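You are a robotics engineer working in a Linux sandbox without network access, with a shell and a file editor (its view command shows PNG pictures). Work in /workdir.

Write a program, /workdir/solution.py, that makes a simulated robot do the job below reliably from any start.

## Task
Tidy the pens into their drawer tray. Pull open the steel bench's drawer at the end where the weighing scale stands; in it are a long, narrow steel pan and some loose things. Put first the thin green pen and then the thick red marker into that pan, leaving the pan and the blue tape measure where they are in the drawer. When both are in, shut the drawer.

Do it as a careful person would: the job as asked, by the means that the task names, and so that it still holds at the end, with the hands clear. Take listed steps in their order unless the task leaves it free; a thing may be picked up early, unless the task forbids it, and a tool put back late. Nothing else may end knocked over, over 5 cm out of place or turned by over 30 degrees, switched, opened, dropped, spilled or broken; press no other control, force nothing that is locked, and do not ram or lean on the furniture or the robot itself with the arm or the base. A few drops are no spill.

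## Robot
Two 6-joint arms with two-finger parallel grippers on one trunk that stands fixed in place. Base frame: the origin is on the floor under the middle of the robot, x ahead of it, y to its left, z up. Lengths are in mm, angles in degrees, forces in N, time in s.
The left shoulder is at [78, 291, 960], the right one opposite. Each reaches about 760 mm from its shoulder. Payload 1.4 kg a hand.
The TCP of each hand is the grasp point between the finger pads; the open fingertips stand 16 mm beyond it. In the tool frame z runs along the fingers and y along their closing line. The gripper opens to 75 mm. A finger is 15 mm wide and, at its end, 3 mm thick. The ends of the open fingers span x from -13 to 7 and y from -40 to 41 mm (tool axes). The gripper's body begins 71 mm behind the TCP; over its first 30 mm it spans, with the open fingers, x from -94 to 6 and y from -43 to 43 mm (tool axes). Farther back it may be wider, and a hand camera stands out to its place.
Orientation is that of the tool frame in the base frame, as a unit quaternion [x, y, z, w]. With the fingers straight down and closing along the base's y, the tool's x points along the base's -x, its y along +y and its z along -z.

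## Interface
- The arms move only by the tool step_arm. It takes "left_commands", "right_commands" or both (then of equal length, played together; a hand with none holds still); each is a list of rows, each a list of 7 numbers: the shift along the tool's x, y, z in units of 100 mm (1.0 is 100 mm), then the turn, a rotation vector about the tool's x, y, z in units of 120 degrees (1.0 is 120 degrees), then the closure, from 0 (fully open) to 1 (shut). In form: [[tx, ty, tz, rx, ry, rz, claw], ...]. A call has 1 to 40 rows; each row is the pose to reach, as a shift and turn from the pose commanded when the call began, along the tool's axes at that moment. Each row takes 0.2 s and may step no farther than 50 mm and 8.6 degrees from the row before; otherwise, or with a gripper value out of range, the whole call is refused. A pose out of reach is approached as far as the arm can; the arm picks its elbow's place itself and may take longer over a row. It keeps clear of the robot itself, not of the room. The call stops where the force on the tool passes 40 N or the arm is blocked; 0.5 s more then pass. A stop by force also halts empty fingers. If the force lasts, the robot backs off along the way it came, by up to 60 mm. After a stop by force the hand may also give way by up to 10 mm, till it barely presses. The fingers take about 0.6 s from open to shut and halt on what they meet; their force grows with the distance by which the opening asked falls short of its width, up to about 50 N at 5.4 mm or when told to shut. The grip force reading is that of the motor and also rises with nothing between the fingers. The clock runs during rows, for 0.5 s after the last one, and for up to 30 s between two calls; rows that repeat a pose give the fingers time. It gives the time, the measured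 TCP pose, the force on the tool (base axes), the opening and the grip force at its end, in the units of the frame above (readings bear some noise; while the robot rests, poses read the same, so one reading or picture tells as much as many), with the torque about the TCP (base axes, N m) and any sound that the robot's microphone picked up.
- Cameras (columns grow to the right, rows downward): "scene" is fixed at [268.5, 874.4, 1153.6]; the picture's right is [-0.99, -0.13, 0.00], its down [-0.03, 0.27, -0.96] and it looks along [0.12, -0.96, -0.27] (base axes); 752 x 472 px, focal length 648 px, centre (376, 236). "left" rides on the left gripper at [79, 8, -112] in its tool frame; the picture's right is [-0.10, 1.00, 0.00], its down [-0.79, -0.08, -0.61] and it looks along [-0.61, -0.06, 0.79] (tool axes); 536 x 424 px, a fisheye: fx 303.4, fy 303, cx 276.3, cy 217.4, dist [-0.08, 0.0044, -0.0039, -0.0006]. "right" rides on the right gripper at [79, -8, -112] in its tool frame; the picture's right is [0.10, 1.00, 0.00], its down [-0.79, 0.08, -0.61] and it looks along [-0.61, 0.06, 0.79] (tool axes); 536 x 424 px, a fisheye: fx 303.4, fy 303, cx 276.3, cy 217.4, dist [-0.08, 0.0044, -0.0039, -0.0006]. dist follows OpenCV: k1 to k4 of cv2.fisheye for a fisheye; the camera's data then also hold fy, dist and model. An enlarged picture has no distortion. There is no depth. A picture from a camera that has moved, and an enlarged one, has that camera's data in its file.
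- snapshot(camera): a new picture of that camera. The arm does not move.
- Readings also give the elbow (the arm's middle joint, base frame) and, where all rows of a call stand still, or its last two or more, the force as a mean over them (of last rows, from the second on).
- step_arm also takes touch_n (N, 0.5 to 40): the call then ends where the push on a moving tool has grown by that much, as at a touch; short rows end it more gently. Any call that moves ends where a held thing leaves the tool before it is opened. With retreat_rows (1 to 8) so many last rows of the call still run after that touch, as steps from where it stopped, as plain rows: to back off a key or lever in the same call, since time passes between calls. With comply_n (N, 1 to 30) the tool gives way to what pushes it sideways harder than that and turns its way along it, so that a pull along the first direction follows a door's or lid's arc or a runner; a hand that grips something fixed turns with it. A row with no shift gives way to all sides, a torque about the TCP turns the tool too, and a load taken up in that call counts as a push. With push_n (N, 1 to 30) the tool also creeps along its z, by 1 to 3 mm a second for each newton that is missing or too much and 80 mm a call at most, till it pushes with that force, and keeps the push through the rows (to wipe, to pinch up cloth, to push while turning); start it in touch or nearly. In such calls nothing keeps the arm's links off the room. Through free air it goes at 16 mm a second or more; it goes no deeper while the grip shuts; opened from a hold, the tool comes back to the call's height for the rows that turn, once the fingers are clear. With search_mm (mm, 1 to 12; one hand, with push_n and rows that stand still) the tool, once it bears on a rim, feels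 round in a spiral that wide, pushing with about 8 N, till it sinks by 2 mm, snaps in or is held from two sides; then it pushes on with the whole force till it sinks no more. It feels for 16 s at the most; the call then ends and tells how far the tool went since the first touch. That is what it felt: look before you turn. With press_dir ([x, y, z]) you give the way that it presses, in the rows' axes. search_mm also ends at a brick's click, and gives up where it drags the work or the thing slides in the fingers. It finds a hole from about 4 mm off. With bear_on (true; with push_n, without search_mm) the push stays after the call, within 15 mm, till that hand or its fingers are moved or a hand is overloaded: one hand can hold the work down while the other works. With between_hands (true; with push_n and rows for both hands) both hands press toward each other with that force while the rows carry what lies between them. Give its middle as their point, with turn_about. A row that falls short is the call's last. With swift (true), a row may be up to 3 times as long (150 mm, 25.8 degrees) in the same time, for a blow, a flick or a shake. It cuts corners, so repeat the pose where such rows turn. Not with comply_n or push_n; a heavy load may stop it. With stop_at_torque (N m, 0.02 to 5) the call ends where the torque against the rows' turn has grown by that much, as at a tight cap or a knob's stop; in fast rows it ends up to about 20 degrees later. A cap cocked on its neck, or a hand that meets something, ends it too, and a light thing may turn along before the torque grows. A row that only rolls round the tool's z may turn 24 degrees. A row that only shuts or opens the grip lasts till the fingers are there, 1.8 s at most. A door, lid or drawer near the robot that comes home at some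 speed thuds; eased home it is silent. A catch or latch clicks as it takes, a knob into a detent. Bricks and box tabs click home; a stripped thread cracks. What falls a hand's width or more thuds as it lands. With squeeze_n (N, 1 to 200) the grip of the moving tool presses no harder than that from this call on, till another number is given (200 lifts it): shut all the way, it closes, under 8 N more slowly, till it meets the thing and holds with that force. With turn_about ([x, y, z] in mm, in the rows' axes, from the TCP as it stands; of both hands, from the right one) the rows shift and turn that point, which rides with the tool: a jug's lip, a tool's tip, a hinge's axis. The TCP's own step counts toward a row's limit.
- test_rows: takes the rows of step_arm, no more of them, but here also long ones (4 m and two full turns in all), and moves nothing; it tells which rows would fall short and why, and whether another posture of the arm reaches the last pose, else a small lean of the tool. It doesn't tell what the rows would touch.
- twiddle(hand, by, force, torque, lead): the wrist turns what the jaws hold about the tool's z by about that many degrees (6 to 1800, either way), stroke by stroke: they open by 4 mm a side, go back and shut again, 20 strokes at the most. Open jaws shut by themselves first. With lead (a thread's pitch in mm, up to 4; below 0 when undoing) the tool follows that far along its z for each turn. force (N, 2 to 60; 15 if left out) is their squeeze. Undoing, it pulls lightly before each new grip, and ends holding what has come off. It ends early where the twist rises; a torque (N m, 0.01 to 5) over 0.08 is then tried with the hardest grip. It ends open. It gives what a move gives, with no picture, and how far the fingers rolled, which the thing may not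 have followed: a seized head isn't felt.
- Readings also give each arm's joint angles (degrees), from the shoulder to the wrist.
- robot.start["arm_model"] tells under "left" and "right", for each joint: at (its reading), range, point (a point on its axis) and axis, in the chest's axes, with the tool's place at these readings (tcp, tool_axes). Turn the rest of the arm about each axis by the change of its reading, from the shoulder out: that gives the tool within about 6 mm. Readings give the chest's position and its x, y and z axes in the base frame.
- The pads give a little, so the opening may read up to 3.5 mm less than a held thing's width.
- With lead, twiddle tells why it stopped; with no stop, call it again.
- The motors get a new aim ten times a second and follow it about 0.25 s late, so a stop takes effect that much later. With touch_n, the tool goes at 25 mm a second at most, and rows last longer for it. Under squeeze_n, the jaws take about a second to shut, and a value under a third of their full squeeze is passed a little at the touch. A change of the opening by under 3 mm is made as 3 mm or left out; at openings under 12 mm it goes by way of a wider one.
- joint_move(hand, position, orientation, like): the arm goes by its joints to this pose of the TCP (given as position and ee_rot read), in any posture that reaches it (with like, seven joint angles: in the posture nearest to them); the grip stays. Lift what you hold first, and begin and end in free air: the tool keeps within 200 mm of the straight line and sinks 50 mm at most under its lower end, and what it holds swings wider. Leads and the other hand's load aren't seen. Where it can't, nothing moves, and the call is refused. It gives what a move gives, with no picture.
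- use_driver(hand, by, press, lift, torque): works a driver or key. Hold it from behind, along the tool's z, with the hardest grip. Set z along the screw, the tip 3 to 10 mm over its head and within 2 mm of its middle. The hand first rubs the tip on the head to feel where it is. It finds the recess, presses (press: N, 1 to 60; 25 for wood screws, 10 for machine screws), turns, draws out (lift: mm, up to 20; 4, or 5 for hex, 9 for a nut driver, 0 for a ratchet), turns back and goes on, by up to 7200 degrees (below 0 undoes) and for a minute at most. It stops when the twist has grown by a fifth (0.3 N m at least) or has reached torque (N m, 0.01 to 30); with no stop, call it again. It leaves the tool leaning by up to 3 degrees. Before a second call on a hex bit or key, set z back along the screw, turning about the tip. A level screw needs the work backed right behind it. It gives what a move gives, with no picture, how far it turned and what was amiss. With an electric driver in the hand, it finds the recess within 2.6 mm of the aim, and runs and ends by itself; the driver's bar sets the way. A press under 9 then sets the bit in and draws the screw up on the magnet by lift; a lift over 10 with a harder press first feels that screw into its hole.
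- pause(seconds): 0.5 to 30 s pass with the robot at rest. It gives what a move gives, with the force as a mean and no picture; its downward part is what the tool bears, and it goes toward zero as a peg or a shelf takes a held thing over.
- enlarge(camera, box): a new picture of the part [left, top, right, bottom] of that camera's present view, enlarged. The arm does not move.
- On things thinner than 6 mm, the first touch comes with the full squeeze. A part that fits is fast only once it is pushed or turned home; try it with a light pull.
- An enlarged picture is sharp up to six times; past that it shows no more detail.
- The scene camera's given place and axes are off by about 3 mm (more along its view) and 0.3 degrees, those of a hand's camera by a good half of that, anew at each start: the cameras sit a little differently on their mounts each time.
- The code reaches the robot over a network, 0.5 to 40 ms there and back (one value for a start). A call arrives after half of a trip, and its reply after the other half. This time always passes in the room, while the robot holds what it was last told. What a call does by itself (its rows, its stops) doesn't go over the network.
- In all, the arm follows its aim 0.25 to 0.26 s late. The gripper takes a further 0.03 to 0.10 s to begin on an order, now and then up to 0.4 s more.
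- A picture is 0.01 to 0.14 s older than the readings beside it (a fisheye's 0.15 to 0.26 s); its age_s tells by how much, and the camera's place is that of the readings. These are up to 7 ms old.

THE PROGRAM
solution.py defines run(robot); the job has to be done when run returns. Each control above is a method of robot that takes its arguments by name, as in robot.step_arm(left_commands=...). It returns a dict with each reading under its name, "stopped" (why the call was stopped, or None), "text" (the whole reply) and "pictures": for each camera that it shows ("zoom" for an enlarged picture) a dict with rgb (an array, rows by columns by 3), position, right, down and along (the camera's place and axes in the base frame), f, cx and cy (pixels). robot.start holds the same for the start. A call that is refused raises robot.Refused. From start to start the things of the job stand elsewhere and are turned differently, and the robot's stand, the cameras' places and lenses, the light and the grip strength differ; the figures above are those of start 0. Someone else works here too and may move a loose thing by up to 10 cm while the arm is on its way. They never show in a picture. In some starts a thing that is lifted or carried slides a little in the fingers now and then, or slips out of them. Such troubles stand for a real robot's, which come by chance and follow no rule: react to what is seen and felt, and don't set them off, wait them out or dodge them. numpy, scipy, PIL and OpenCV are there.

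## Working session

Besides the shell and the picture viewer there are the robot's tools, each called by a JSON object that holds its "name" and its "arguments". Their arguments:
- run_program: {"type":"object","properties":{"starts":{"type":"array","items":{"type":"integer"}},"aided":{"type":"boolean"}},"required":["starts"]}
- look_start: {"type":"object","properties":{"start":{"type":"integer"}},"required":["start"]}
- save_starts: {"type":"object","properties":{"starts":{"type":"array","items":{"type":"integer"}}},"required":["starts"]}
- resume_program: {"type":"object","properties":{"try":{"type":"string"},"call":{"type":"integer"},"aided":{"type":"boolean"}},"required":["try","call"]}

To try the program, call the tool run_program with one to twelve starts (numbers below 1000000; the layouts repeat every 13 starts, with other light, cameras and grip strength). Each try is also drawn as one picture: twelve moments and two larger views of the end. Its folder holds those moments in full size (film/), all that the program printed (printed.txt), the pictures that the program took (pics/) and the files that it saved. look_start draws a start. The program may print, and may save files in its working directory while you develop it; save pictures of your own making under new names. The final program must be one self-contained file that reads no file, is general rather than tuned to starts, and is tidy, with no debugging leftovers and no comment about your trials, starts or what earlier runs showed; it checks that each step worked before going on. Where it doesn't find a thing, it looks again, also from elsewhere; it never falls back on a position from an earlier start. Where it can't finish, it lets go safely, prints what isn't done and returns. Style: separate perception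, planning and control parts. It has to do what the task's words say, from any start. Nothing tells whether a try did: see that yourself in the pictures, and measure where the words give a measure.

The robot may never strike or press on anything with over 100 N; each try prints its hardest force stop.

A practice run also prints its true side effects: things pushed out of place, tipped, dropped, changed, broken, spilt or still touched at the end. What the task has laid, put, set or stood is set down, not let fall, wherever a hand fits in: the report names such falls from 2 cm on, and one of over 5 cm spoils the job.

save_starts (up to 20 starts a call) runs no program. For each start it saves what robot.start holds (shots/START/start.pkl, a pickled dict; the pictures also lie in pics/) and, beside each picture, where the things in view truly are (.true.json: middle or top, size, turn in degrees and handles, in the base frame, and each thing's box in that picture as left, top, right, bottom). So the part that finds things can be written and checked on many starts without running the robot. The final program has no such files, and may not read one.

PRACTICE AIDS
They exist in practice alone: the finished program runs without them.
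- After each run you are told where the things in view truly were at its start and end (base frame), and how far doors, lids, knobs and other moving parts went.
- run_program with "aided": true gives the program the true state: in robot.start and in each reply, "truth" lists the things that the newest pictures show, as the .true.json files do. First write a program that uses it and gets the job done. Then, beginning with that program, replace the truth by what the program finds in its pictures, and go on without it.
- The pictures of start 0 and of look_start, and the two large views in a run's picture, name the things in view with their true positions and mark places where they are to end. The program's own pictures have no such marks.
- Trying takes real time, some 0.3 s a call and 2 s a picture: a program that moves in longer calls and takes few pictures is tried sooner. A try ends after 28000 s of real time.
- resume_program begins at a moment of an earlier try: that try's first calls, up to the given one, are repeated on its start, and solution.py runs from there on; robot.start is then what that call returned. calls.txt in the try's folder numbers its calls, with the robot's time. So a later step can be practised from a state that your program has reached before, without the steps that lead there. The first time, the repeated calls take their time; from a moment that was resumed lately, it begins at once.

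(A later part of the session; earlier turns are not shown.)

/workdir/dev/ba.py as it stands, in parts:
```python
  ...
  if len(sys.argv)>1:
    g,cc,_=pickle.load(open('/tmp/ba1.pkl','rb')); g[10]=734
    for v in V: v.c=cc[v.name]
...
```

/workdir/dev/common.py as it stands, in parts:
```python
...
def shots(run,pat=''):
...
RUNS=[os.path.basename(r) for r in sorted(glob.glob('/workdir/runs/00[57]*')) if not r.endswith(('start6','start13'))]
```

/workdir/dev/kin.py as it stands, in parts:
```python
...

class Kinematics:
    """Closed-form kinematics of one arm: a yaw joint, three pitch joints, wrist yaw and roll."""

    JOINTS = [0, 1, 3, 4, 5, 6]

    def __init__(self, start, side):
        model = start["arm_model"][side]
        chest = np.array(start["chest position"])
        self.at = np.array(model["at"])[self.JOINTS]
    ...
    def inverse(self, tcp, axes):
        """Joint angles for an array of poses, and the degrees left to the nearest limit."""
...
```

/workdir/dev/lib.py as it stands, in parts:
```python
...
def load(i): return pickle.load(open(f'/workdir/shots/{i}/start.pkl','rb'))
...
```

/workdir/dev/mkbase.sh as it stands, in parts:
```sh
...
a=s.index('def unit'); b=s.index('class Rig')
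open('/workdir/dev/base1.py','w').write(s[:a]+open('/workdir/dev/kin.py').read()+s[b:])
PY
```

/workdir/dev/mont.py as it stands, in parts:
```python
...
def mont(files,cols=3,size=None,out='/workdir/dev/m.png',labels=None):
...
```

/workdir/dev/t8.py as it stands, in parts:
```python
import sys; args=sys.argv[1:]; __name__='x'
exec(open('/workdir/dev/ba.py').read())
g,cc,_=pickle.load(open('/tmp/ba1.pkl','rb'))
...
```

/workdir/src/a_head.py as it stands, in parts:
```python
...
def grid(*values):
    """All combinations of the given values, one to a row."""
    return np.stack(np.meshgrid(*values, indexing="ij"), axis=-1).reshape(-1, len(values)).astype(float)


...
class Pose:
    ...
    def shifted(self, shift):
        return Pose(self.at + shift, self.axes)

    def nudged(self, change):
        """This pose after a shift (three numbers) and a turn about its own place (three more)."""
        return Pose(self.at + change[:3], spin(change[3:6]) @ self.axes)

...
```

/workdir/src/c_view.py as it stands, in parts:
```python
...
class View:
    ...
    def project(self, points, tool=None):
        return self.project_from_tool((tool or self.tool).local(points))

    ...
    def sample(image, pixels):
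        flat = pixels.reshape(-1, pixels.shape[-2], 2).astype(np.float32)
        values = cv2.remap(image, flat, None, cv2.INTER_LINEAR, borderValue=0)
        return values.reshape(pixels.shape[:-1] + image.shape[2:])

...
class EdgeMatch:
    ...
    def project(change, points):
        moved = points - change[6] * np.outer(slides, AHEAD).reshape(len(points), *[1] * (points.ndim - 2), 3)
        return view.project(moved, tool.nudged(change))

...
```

View /workdir/dev/m.png

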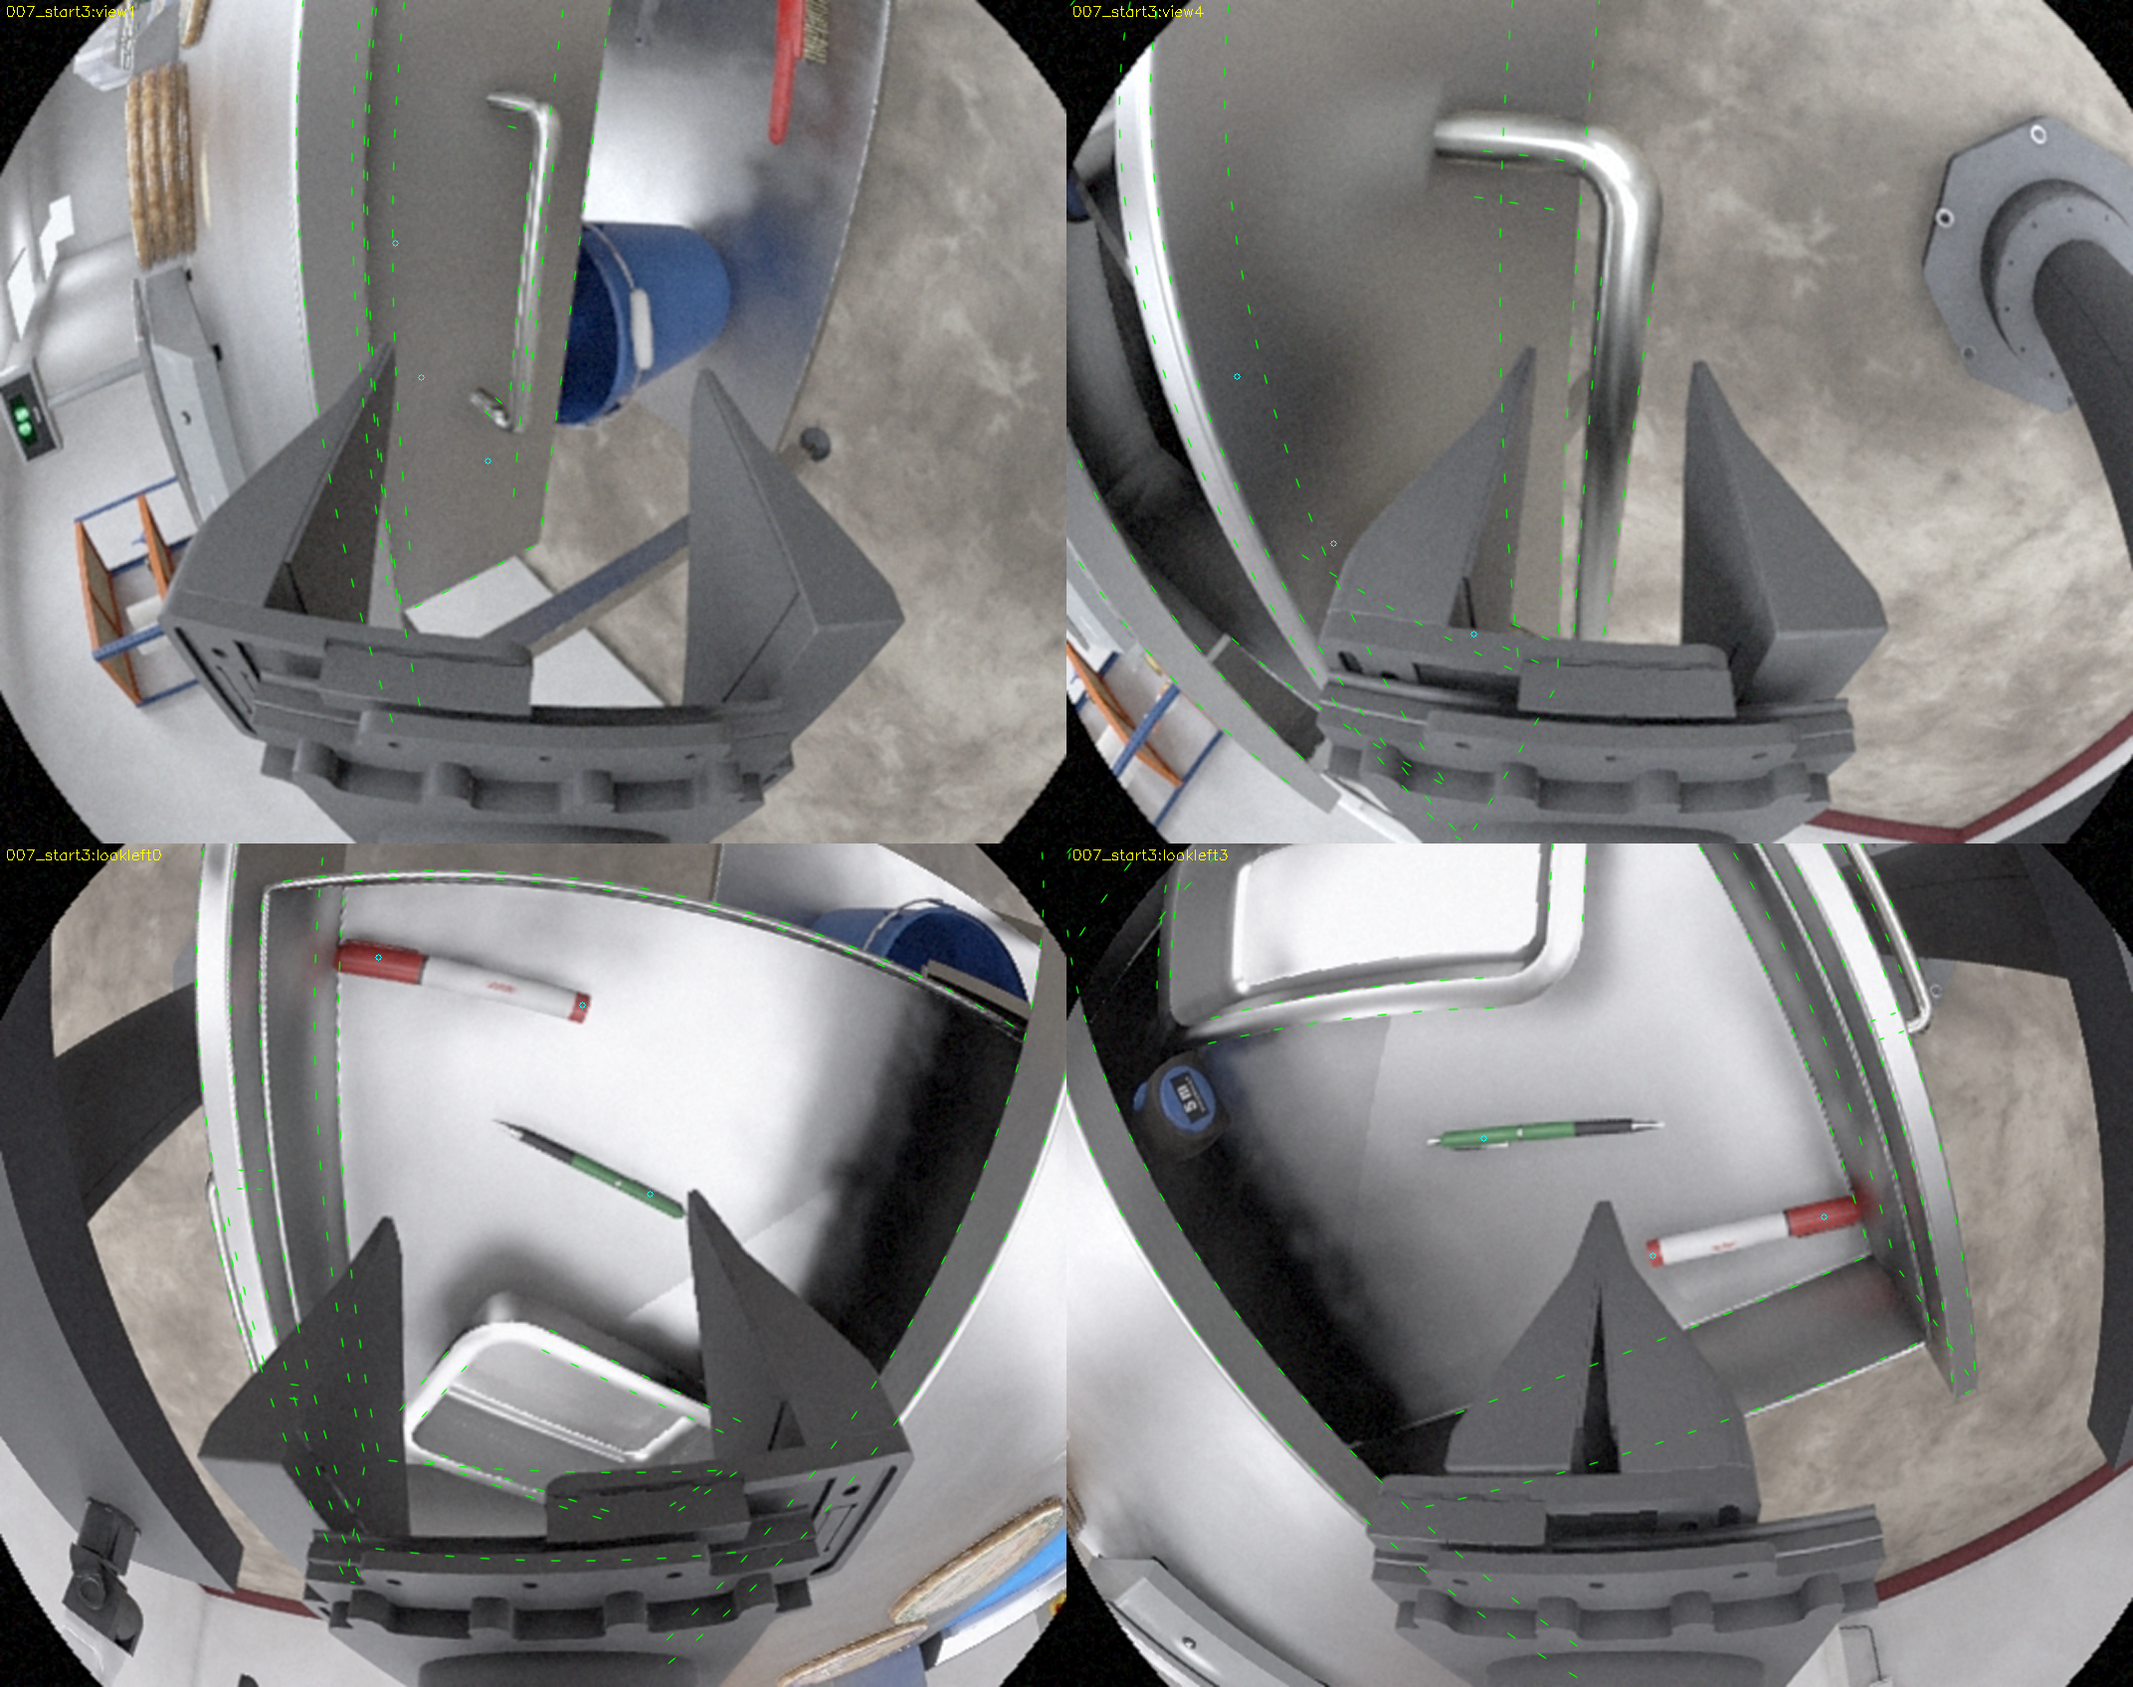

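```bash
cd /workdir && cat > dev/t9.py <<'EOF'
import sys; args=sys.argv[1:]; __name__='x'
exec(open('/workdir/dev/ba.py').read())
s=open('/workdir/dev/kin.py').read(); exec(s[s.index('class Kinematics'):])
g,cc,cov=pickle.load(open('/tmp/ba1.pkl','rb'))
np.set_printoptions(precision=1,suppress=True,linewidth=220,sign=' ',floatmode='fixed')
ims=[]
for run in RUNS[:7]:
  for v in shots(run):
    k=Kinematics(v.start,v.side); t=v.read.nudged(cc[v.name])
    dq=k.inverse(t.at,t.axes)[0][0]-k.inverse(v.read.at,v.read.axes)[0][0]
    print('%-24s'%v.name,' '.join('%6.1f'%x for x in cc[v.name]),' | dq',' '.join('%5.1f'%x for x in dq),'| q',' '.join('%5.0f'%x for x in v.q),'| sd',np.sqrt(np.diag(cov[v.name])))
    if v.name.endswith(('view1','view2')):
        P=grid(np.arange(-20,60,.5),np.arange(-120,120,.5),[790]).reshape(160,480,3)
        ims.append(v.sample(v.rgb[:,:,::-1].copy(),v.project(P,t.shifted(-v.H))))
for im in ims:
    for y in (-90,90): im[::4,int((y+120)*2)]=(0,0,255)
mont(ims,4)
EOF
python3 dev/t9.py
```

```text
005_start1:view0           -3.9    2.7   -2.2   -1.3   -0.7   -3.5  | dq   1.7   2.2  -2.3   2.6   4.4   3.8 | q    45    16   124    -0   122   -57 | sd [ 2.5  2.3  1.9  0.3  0.6  0.4]
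005_start1:view1           -1.3   -0.6   -2.6   -0.9    0.2   -1.5  | dq   0.4   1.0  -1.1   1.5   1.7   1.2 | q    39    29   109    -2   119   -63 | sd [ 1.7  1.4  0.9  0.3  0.5  0.3]
005_start1:view2           -1.2    5.1   -2.5   -1.4    1.2   -2.5  | dq   1.1   2.2  -4.7   5.4   2.9   2.6 | q    34    48    92    -5   115   -67 | sd [ 0.5  0.9  0.4  0.2  0.3  0.4]
005_start1:view3           -2.8    6.8   -5.9   -1.2   -1.3   -2.6  | dq   1.6   2.4  -2.5   0.5   4.2   1.9 | q    31    60    78    -4   113   -69 | sd [ 0.3  0.3  0.2  0.2  0.2  0.4]
005_start1:view4            9.0   -1.4   -4.8   -2.5   -1.5   -2.2  | dq   0.0   3.2  -3.1   1.2   3.3   1.5 | q    45    33   111    21   107   -46 | sd [ 0.3  0.4  0.3  0.2  0.2  0.3]
005_start1:view5           19.1   -0.0   -6.5   -1.5   -2.9   -0.9  | dq  -1.7   3.6  -1.8  -2.4   3.1  -1.5 | q    66    22   130    20   115   -26 | sd [ 0.3  0.3  0.3  0.2  0.2  0.3]
005_start1:lookleft0        1.9    5.1    0.9   -1.3    1.3    1.2  | dq  -1.5   0.2  -0.6   0.7  -1.8   0.1 | q    33    31    54    84    80   -46 | sd [ 1.0  0.9  0.7  0.1  0.2  0.1]
005_start1:lookleft1       -0.6   -7.6   13.2    0.5    1.2    0.6  | dq   0.8   4.6 -10.7   7.4  -0.1   1.3 | q    32    36    54    84    89    -4 | sd [ 0.8  0.8  0.7  0.2  0.2  0.1]
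005_start1:lookleft2       -0.9    0.2    4.0   -1.6    0.7    0.4  | dq  -0.7  -0.5   0.1   0.2  -1.7  -0.2 | q    31    40    55    85    90    31 | sd [ 0.4  0.5  0.6  0.1  0.2  0.1]
005_start1:lookleft3       -0.0    1.1    1.6   -1.0    1.0    0.6  | dq  -0.6   0.1  -0.1   0.4  -1.3  -0.0 | q    29    38    64    78    81    99 | sd [ 0.6  0.7  0.5  0.2  0.2  0.1]
005_start1:lookright0      -0.7   -1.0   -3.3   -2.4    0.3   -0.9  | dq   0.9   0.6  -0.1   0.3   2.4   1.5 | q    19    20    69    82    77   -59 | sd [ 1.0  0.8  0.7  0.1  0.2  0.1]
005_start1:lookright1       3.3   -1.1   -1.3   -2.2   -0.0   -0.6  | dq   0.6   1.4  -1.6   0.9   2.2   1.0 | q    19    25    70    81    88   -17 | sd [ 0.7  0.7  0.6  0.1  0.2  0.1]
005_start1:lookright2       3.7    0.5   -3.9   -2.7   -0.5   -0.2  | dq   1.0   1.3  -1.2   0.3   2.7   1.1 | q    19    29    71    80    90    19 | sd [ 0.4  0.7  0.5  0.1  0.2  0.1]
005_start1:lookright3       2.2   -3.8   -8.3   -3.3    0.4    0.4  | dq   0.6   1.7  -1.4   1.0   3.0   0.3 | q    16    28    79    75    81    86 | sd [ 0.6  1.0  0.5  0.3  0.2  0.2]
005_start2:view0           -1.1   -1.5  -15.4   -2.9    3.4   -2.0  | dq   0.2   3.9  -3.7   5.5   1.0   2.2 | q    45    16   124     0   123   -57 | sd [ 3.0  4.6  2.6  0.4  0.7  0.9]
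005_start2:view1            5.0   -0.8  -15.9   -2.4    4.7   -0.4  | dq  -0.6   4.1  -6.5   7.8  -0.7   0.4 | q    35    38    96     2   117   -66 | sd [ 1.4  1.7  0.8  0.3  0.4  0.3]
005_start2:view2           10.5   -3.6  -18.1   -1.9    6.9   -0.0  | dq  -1.3   6.4 -12.9  13.6  -2.2   0.3 | q    30    56    77     1   113   -69 | sd [ 0.5  0.7  0.3  0.2  0.3  0.4]
005_start2:view3            0.2   -2.7  -21.8   -2.7    2.7   -0.9  | dq   0.1   5.3  -7.5   5.8   1.5  -0.1 | q    28    71    56     6   111   -71 | sd [ 0.3  0.3  0.2  0.2  0.2  0.3]
005_start2:view4            4.5    5.8   -8.5   -2.2    5.0    0.0  | dq  -0.3   5.4  -8.8   8.7  -1.5   0.1 | q    40    37   103    22   104   -53 | sd [ 0.2  0.3  0.3  0.2  0.2  0.3]
005_start2:view5           12.9  -10.8   -7.9   -3.0    3.5    0.4  | dq  -3.7   3.1  -3.2   3.3  -2.2  -3.8 | q    58    21   130    14   111   -34 | sd [ 0.2  0.3  0.2  0.2  0.2  0.3]
005_start2:lookleft0       -1.1    5.1   -2.9    0.4    2.2    3.1  | dq  -0.8   1.6  -2.2   2.2  -0.3   2.5 | q    30    41    46    82    79   -49 | sd [ 0.8  0.8  0.7  0.1  0.2  0.1]
005_start2:lookleft1       -0.7   -7.3   13.6    2.8    0.4    1.8  | dq   1.5  12.8 -27.7  16.6   2.5   3.1 | q    29    49    41    84    89    -7 | sd [ 0.6  0.6  0.6  0.2  0.2  0.1]
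005_start2:lookleft2        0.2    2.4   -0.6    0.0    0.6    2.5  | dq  -0.6   0.0   0.2   0.3  -0.3   1.9 | q    28    55    41    85    90    28 | sd [ 0.3  0.6  0.6  0.1  0.2  0.1]
005_start2:lookleft3        1.5    4.2   -4.5    1.0    1.6    2.3  | dq  -0.4   1.5  -1.7   1.8   0.2   1.8 | q    26    52    44    84    81    96 | sd [ 0.6  0.6  0.4  0.2  0.2  0.1]
005_start2:lookright0      -1.9  -11.4   -3.7   -0.6    4.8   -0.5  | dq  -1.7   4.9  -7.2   7.3  -0.8  -1.2 | q    17    31    56    83    77   -61 | sd [ 0.9  0.8  0.6  0.1  0.2  0.1]
005_start2:lookright1      -7.5   -3.9   10.5   -1.7    2.2    0.6  | dq   0.2   1.7  -4.9   5.9   1.0  -0.5 | q    17    38    54    83    88   -19 | sd [ 0.9  0.9  0.7  0.2  0.3  0.1]
005_start2:lookright2      -1.4   -7.0    0.7   -0.2    4.1   -0.1  | dq  -1.2   4.6  -7.4   6.8  -0.9  -1.0 | q    17    42    54    83    90    16 | sd [ 0.4  0.6  0.5  0.1  0.1  0.1]
005_start2:lookright3       1.2   -2.1   -2.5   -1.3    4.1    0.1  | dq  -0.2   6.1  -9.7   8.0   0.3  -0.3 | q    14    41    58    83    81    85 | sd [ 0.6  1.1  0.5  0.3  0.2  0.2]
007_start10:view0          -3.0    1.0   -4.7   -2.9    0.6   -0.4  | dq   1.0   1.7  -1.3   2.1   2.1   0.1 | q    45    16   123     0   123   -57 | sd [ 3.0  3.8  2.8  0.4  0.7  0.5]
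007_start10:view1          -2.8   -2.2   -4.9   -2.6    1.6    1.2  | dq   0.0   0.4  -0.2   1.7   0.2  -2.0 | q    29    32   106    -4   113   -71 | sd [ 1.7  1.2  0.9  0.3  0.5  0.3]
007_start10:view2           0.4   -2.1   -4.9   -2.7    2.8    0.6  | dq  -0.1   1.3  -3.2   5.1   0.4  -1.5 | q    25    51    87    -6   109   -74 | sd [ 0.6  0.8  0.4  0.2  0.3  0.5]
007_start10:view3          -1.9    3.0  -10.5   -2.9   -0.6    0.2  | dq   0.9   2.0  -0.3  -1.6   2.5  -1.8 | q    22    64    71    -2   106   -75 | sd [ 0.3  0.3  0.2  0.2  0.2  0.4]
007_start10:view4           4.7   -2.1   -3.4   -2.3    0.0    1.9  | dq   0.0   1.5  -1.1   0.4   1.3  -2.4 | q    32    35   106    22   101   -60 | sd [ 0.2  0.3  0.2  0.2  0.2  0.3]
007_start10:view5           5.4   -3.9   -2.8   -1.8    1.1    2.6  | dq  -1.0   1.3  -1.1   0.9  -0.4  -3.7 | q    44    21   131    13   105   -48 | sd [ 0.2  0.3  0.2  0.2  0.2  0.3]
007_start10:lookleft0      -3.4    3.9   -5.0   -3.2   -0.2    5.5  | dq  -1.9  -3.0   5.9  -4.2  -2.9   3.7 | q    18    43    49    88    90   -32 | sd [ 0.8  0.8  1.0  0.2  0.3  0.1]
007_start10:lookleft1       0.2    4.3   -0.2   -2.3    0.4    5.1  | dq  -1.6  -4.0   7.6  -4.6  -2.2   3.5 | q    30    65    27    88    90    -6 | sd [ 0.2  0.3  0.5  0.1  0.2  0.1]
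007_start10:lookleft2       0.7   -3.2    9.1   -1.6    4.5    4.0  | dq  -1.2   5.0 -10.4   8.5  -3.7   2.7 | q    30    66    26    88    90    30 | sd [ 0.2  0.4  0.5  0.1  0.1  0.1]
007_start10:lookleft3      -0.2   -4.0   -0.3   -1.8    2.7    4.9  | dq  -0.8   5.8 -11.0   6.4  -3.0   4.1 | q    30    67    26    88    88    44 | sd [ 0.2  0.4  0.4  0.2  0.1  0.1]
007_start10:lookright0     -3.6   -1.6   -2.6   -1.2    0.4    1.0  | dq   0.3  -1.0   2.6  -1.0   1.1  -0.7 | q    11    50    44    84    90   -68 | sd [ 0.8  0.5  0.3  0.2  0.3  0.1]
007_start10:lookright1     -1.6    0.1   -3.0   -1.3    1.4    2.9  | dq   0.6   1.6  -1.9   1.8   1.0  -2.3 | q    10    55    40    85    90   -26 | sd [ 0.4  0.4  0.4  0.1  0.2  0.1]
007_start10:lookright2     -2.2    1.0   -3.6   -1.6    1.5    3.0  | dq   0.9   2.5  -3.5   2.8   1.4  -2.1 | q     9    55    40    86    90     9 | sd [ 0.3  0.4  0.3  0.1  0.1  0.1]
007_start10:lookright3      0.0    2.3   -6.0   -1.5    0.9    2.8  | dq   0.8   3.8  -5.9   3.6   1.5  -1.9 | q     7    54    44    85    81    77 | sd [ 0.5  0.6  0.3  0.2  0.2  0.1]
007_start11:view0         -10.1    4.8    3.4    0.6   -1.0   -0.9  | dq   2.0  -0.9   0.7   0.4   2.1   2.4 | q    45    16   124     0   123   -57 | sd [ 3.2  3.1  2.7  0.3  0.6  0.4]
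007_start11:view1          -6.8   -3.7    7.6    1.5   -0.3    0.2  | dq  -0.2  -2.9   2.9  -0.9  -1.0   0.5 | q    35    37    97     1   116   -66 | sd [ 1.8  1.2  1.0  0.3  0.5  0.3]
007_start11:view2          -5.5    1.6    6.6    0.2    0.5   -0.4  | dq   0.4  -1.4   0.5   1.6   0.3   1.0 | q    30    56    78     1   113   -70 | sd [ 0.6  0.9  0.4  0.2  0.3  0.4]
007_start11:view3          -2.6    2.2    2.9   -1.0    0.8   -1.3  | dq   0.6   0.8  -2.9   3.8   1.8   1.1 | q    27    70    57     6   111   -71 | sd [ 0.3  0.4  0.3  0.2  0.2  0.4]
007_start11:view4          -0.9    3.4    4.1    0.9   -0.5    0.5  | dq   0.2  -1.0   0.8  -0.8  -0.5  -0.1 | q    37    43    94    27   102   -55 | sd [ 0.2  0.3  0.3  0.2  0.2  0.2]
007_start11:view5          -4.0   -3.9   12.2    0.6    0.6   -0.1  | dq  -0.3  -3.1   0.9   2.1  -0.9  -0.0 | q    51    28   121    18   106   -40 | sd [ 0.2  0.3  0.3  0.2  0.2  0.2]
007_start11:lookleft0      -0.6   -8.5   15.7   -0.3    2.9   -1.6  | dq   0.7   8.4 -18.8  13.1  -1.2  -0.8 | q    17    43    49    82    90   -36 | sd [ 1.2  0.8  1.0  0.2  0.4  0.1]
007_start11:lookleft1      -1.8   13.2   -4.7    1.0    5.4   -1.4  | dq  -1.6   7.3 -11.7   9.9  -0.8  -2.9 | q    18    47    45    82    90   -31 | sd [ 0.8  0.4  0.7  0.1  0.3  0.1]
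007_start11:lookleft2      -4.3   -0.2   -5.5    1.7    5.2   -1.6  | dq   0.2   9.8 -16.4  12.1  -0.3  -1.3 | q    20    50    43    82    90   -18 | sd [ 0.6  0.4  0.7  0.1  0.2  0.1]
007_start11:lookleft3      -7.1   -1.8   13.3    4.0    5.6   -1.0  | dq   1.1  12.4 -25.6  19.9   1.5   0.0 | q    22    55    39    82    86    31 | sd [ 0.3  0.6  0.6  0.1  0.2  0.1]
007_start11:lookright0      0.2   -4.9    4.1    0.7   -0.8   -0.9  | dq  -0.7  -1.7   2.0  -1.3  -0.4   0.1 | q    17    51    43    85    89   -62 | sd [ 0.7  0.5  0.3  0.2  0.2  0.1]
007_start11:lookright1     -2.1   -0.1    7.5   -0.5   -2.4    0.3  | dq   0.5  -4.3   5.9  -3.8   1.1   0.1 | q    15    54    41    85    90   -21 | sd [ 0.5  0.5  0.5  0.1  0.2  0.1]
007_start11:lookright2     -0.9   -0.8    2.8    0.5   -1.1   -0.0  | dq  -0.1  -2.5   3.9  -2.5  -0.2  -0.1 | q    15    55    41    85    90    16 | sd [ 0.3  0.4  0.4  0.1  0.2  0.1]
007_start11:lookright3     -1.0    2.1    3.0   -0.2   -1.4    0.2  | dq   0.4  -2.0   2.9  -2.1   0.5   0.2 | q    14    53    45    84    80    84 | sd [ 0.5  0.6  0.4  0.2  0.2  0.1]
007_start12:view0          -4.1    0.8   -0.2   -2.0   -0.1    2.2  | dq   0.6  -0.6   1.3  -0.7   0.1  -2.5 | q    45    16   124     0   123   -57 | sd [ 2.6  2.9  1.8  0.3  0.6  0.4]
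007_start12:view1          -5.3   12.0    2.7   -2.4   -0.3    2.2  | dq   1.9   0.2  -0.6   0.7   1.3  -1.9 | q    38    30   109    -2   119   -64 | sd [ 1.7  1.4  0.9  0.3  0.5  0.3]
007_start12:view2          -2.5   -1.8    2.4   -2.2    0.6    2.8  | dq  -0.2  -1.2   1.7  -0.3  -1.0  -3.5 | q    33    48    92    -5   115   -67 | sd [ 0.6  0.9  0.4  0.2  0.3  0.4]
007_start12:view3           4.3   -2.9   -0.1   -2.3    2.9    3.1  | dq  -0.9   0.3  -2.5   4.6  -2.4  -3.5 | q    30    59    79    -5   112   -69 | sd [ 0.2  0.3  0.2  0.2  0.2  0.3]
007_start12:view4           2.7    8.5   -1.6    0.3   -0.7    4.3  | dq   0.6   0.0   0.7  -2.4  -0.7  -3.8 | q    41    36   106    23   104   -51 | sd [ 0.2  0.2  0.2  0.2  0.2  0.2]
007_start12:view5          -2.6    1.1    5.0   -1.3    0.5    2.8  | dq   0.8  -0.7  -0.4   1.9  -0.1  -2.2 | q    57    22   130    17   107   -34 | sd [ 0.2  0.3  0.3  0.2  0.2  0.4]
007_start12:lookleft0      -0.2    8.0   -1.3   -1.3   -0.8    1.4  | dq  -1.2  -3.1   5.5  -3.7  -0.7   0.2 | q    31    47    50    83    90   -48 | sd [ 0.9  0.6  0.5  0.2  0.3  0.1]
007_start12:lookleft1      -0.2   -1.2   -2.1   -0.5   -0.3   -1.8  | dq   0.2  -1.0   2.2  -1.7  -0.3  -1.6 | q    29    53    41    86    90    -7 | sd [ 0.5  0.4  0.4  0.1  0.2  0.1]
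007_start12:lookleft2      -3.9   -2.3   -3.7   -0.0   -0.8   -0.2  | dq   0.6  -2.1   4.4  -3.1   0.4   0.4 | q    29    51    46    84    90    29 | sd [ 0.3  0.4  0.4  0.1  0.2  0.1]
007_start12:lookleft3      -1.9   -2.2   -3.2   -0.0   -0.5   -1.2  | dq   0.4  -0.5   1.7  -1.5   0.2  -0.8 | q    27    47    48    84    80    97 | sd [ 0.6  0.6  0.3  0.2  0.2  0.1]
007_start12:lookright0      1.3   -1.5   -2.7    0.9   -0.7    3.0  | dq  -0.4  -1.7   3.3  -2.5  -0.7  -3.4 | q    19    36    57    85    90   -60 | sd [ 0.9  0.5  0.4  0.1  0.2  0.1]
007_start12:lookright1      1.6    1.4   -2.6    0.8   -0.4    4.6  | dq   0.3  -0.7   1.6  -1.5  -0.6  -4.3 | q    17    39    56    85    90   -19 | sd [ 0.7  0.5  0.5  0.1  0.2  0.1]
007_start12:lookright2      0.2    2.2   -2.7    0.6   -0.7    4.5  | dq   0.6  -0.6   1.5  -1.7  -0.4  -4.0 | q    17    39    58    84    90    17 | sd [ 0.4  0.4  0.4  0.1  0.2  0.1]
007_start12:lookright3     -2.9    3.9   -2.2    0.4   -1.3    4.8  | dq   0.7  -0.2   0.7  -1.3  -0.0  -4.2 | q    15    36    65    80    80    85 | sd [ 0.7  0.7  0.4  0.2  0.2  0.1]
007_start17:view0          -6.6   -3.0   -1.3   -0.5   -1.5   -1.7  | dq   1.2  -0.1   1.5  -1.2   2.9   1.5 | q    45    16   124     0   122   -56 | sd [ 3.2  2.9  2.6  0.3  0.6  0.4]
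007_start17:view1          -4.7   -0.5    2.0   -0.6   -0.2   -0.9  | dq   0.6  -0.5   0.3   0.7   1.5   0.7 | q    34    36    97     1   116   -67 | sd [ 1.6  1.3  0.8  0.2  0.4  0.3]
007_start17:view2          -2.5    5.4    3.0   -1.2    0.9   -1.1  | dq   1.0   0.8  -3.1   4.0   1.9   1.1 | q    30    55    78     1   112   -70 | sd [ 0.5  0.8  0.3  0.2  0.3  0.4]
007_start17:view3          -0.7    5.8   -0.3   -1.4    1.2   -1.3  | dq   0.9   2.4  -5.8   5.5   2.0   1.1 | q    28    70    58     5   111   -71 | sd [ 0.2  0.3  0.2  0.2  0.2  0.3]
007_start17:view4           3.4    6.0   -0.1   -1.0   -0.8    0.2  | dq   0.8   1.4  -2.1   0.9   1.4   0.3 | q    38    44    93    28   103   -54 | sd [ 0.2  0.2  0.2  0.2  0.2  0.2]
007_start17:view5           4.8    8.1   -0.0   -0.8   -0.8    0.2  | dq   0.7   1.8  -2.6   1.0   1.2   0.3 | q    51    29   119    20   106   -40 | sd [ 0.2  0.3  0.2  0.2  0.2  0.2]
007_start17:lookleft0       0.7    3.7    0.9    0.7   -2.2    0.4  | dq  -0.1  -2.4   3.5  -3.1   1.1   0.3 | q    11    34    58    88    90   -30 | sd [ 0.9  0.7  1.0  0.2  0.2  0.1]
007_start17:lookleft1       0.7    4.5    2.5    0.7   -2.0    0.5  | dq  -0.2  -2.4   3.2  -2.6   1.2   0.3 | q    14    41    51    88    90   -26 | sd [ 0.8  0.6  0.9  0.1  0.3  0.1]
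007_start17:lookleft2       1.1    1.9    3.0    1.1   -1.2    0.5  | dq   0.2  -0.9   0.8  -0.8   1.4   0.7 | q    17    46    45    88    90   -14 | sd [ 0.6  0.4  0.8  0.1  0.3  0.1]
007_start17:lookleft3      -1.4   -0.4   -2.6    1.1   -1.9    0.6  | dq   0.7  -5.8  11.4  -7.1   1.8   1.2 | q    24    66    25    88    80    94 | sd [ 0.4  0.3  0.3  0.1  0.1  0.1]
007_start17:lookright0     -1.2   -0.5    0.8   -1.7   -0.9   -1.1  | dq   0.6  -1.1   2.0  -1.4   1.9   1.7 | q    16    54    40    85    90   -62 | sd [ 0.7  0.4  0.3  0.2  0.2  0.1]
007_start17:lookright1      2.7    2.1   -1.5   -1.7   -0.5    0.4  | dq   0.8   1.6  -2.5   1.0   1.8   0.3 | q    15    58    38    84    90   -21 | sd [ 0.4  0.3  0.4  0.1  0.2  0.1]
007_start17:lookright2      3.8   -1.3   -4.2   -1.6   -0.8    1.4  | dq   0.5   0.8  -0.7  -0.5   1.8  -0.9 | q    15    58    39    84    90    15 | sd [ 0.2  0.4  0.3  0.1  0.1  0.1]
007_start17:lookright3     -0.6   -1.9   -6.7   -2.3   -0.4    1.4  | dq   0.6   0.5  -0.0  -0.2   2.3  -0.7 | q    13    55    43    83    80    83 | sd [ 0.4  0.6  0.3  0.2  0.2  0.1]
007_start20:view0         -10.6    6.7    1.4    1.4   -1.1    0.2  | dq   2.0  -1.2   1.9  -1.5   1.0   1.7 | q    45    16   124     0   122   -57 | sd [ 3.2  4.2  2.7  0.4  0.7  0.5]
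007_start20:view1          -8.7   12.9    6.8    0.4   -1.0    1.3  | dq   1.9  -1.6   1.5  -0.9   0.5   0.3 | q    29    32   105    -4   112   -71 | sd [ 1.8  1.4  0.9  0.3  0.4  0.3]
007_start20:view2          -2.7    2.8    6.5    0.5    0.0    1.9  | dq  -0.1  -1.8   1.7  -0.4  -1.8  -1.0 | q    25    51    87    -5   109   -74 | sd [ 0.6  0.8  0.4  0.2  0.3  0.4]
007_start20:view3           6.4    3.8    3.6   -0.1   -5.1    3.6  | dq  -0.2  -0.4   4.8 -10.2  -1.7  -4.1 | q    23    64    70    -2   107   -75 | sd [ 0.3  0.3  0.2  0.2  0.4  0.4]
007_start20:view4          14.8    7.4   -2.4    2.1   -4.0    1.9  | dq  -0.2   0.4   1.6  -6.9  -0.5  -2.1 | q    31    37   105    20   100   -61 | sd [ 0.2  0.2  0.2  0.2  0.2  0.2]
007_start20:view5          -2.1    4.1    1.2    2.5   -0.1    2.0  | dq  -0.2  -1.8   2.0  -2.3  -2.3  -1.6 | q    44    19   135    11   104   -48 | sd [ 0.2  0.2  0.3  0.2  0.2  0.2]
007_start20:lookleft0       0.8    8.7   -2.5    0.5    2.9   -2.3  | dq  -1.1   3.3  -4.8   4.5  -0.5  -3.3 | q    19    42    49    86    90   -32 | sd [ 0.9  0.9  1.0  0.3  0.3  0.1]
007_start20:lookleft1       1.7    8.1   -2.2    1.1    2.8   -2.6  | dq  -0.8   4.8  -7.9   6.1  -0.2  -3.4 | q    23    49    42    85    90   -23 | sd [ 0.8  0.4  0.7  0.1  0.3  0.1]
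007_start20:lookleft2      -7.6    3.6  -11.4    0.6   -0.5   -2.3  | dq   0.5  -4.7  11.2  -6.7   0.7  -1.9 | q    25    53    39    84    90    -8 | sd [ 0.5  0.8  0.9  0.1  0.3  0.1]
007_start20:lookleft3      -7.3    4.5   -6.6    1.7    2.2   -3.1  | dq   0.0   8.3 -15.3  10.3   0.3  -3.2 | q    30    64    29    84    80   100 | sd [ 0.5  1.0  0.5  0.3  0.2  0.2]
007_start20:lookright0     -0.2   -4.3    0.5    3.1   -2.2   -0.7  | dq  -1.5  -3.9   6.1  -4.8  -2.7  -0.7 | q    11    44    50    85    90   -68 | sd [ 1.2  0.5  0.6  0.2  0.3  0.1]
007_start20:lookright1      0.6    0.7   -1.0    2.1   -2.1    2.8  | dq  -0.3  -3.8   6.6  -5.1  -1.8  -3.1 | q    10    49    45    86    90   -26 | sd [ 0.6  0.4  0.5  0.1  0.2  0.1]
007_start20:lookright2     -0.1   -0.8   -2.0    2.2   -1.1    2.5  | dq  -0.6  -2.0   3.9  -3.2  -2.0  -3.1 | q    10    48    49    83    90    10 | sd [ 0.3  0.3  0.5  0.1  0.2  0.1]
007_start20:lookright3     -0.6    1.2    3.5    2.3   -2.4    2.3  | dq  -0.4  -2.6   4.2  -3.8  -1.9  -2.9 | q     8    47    51    84    81    77 | sd [ 0.7  0.7  0.5  0.2  0.2  0.1]
```

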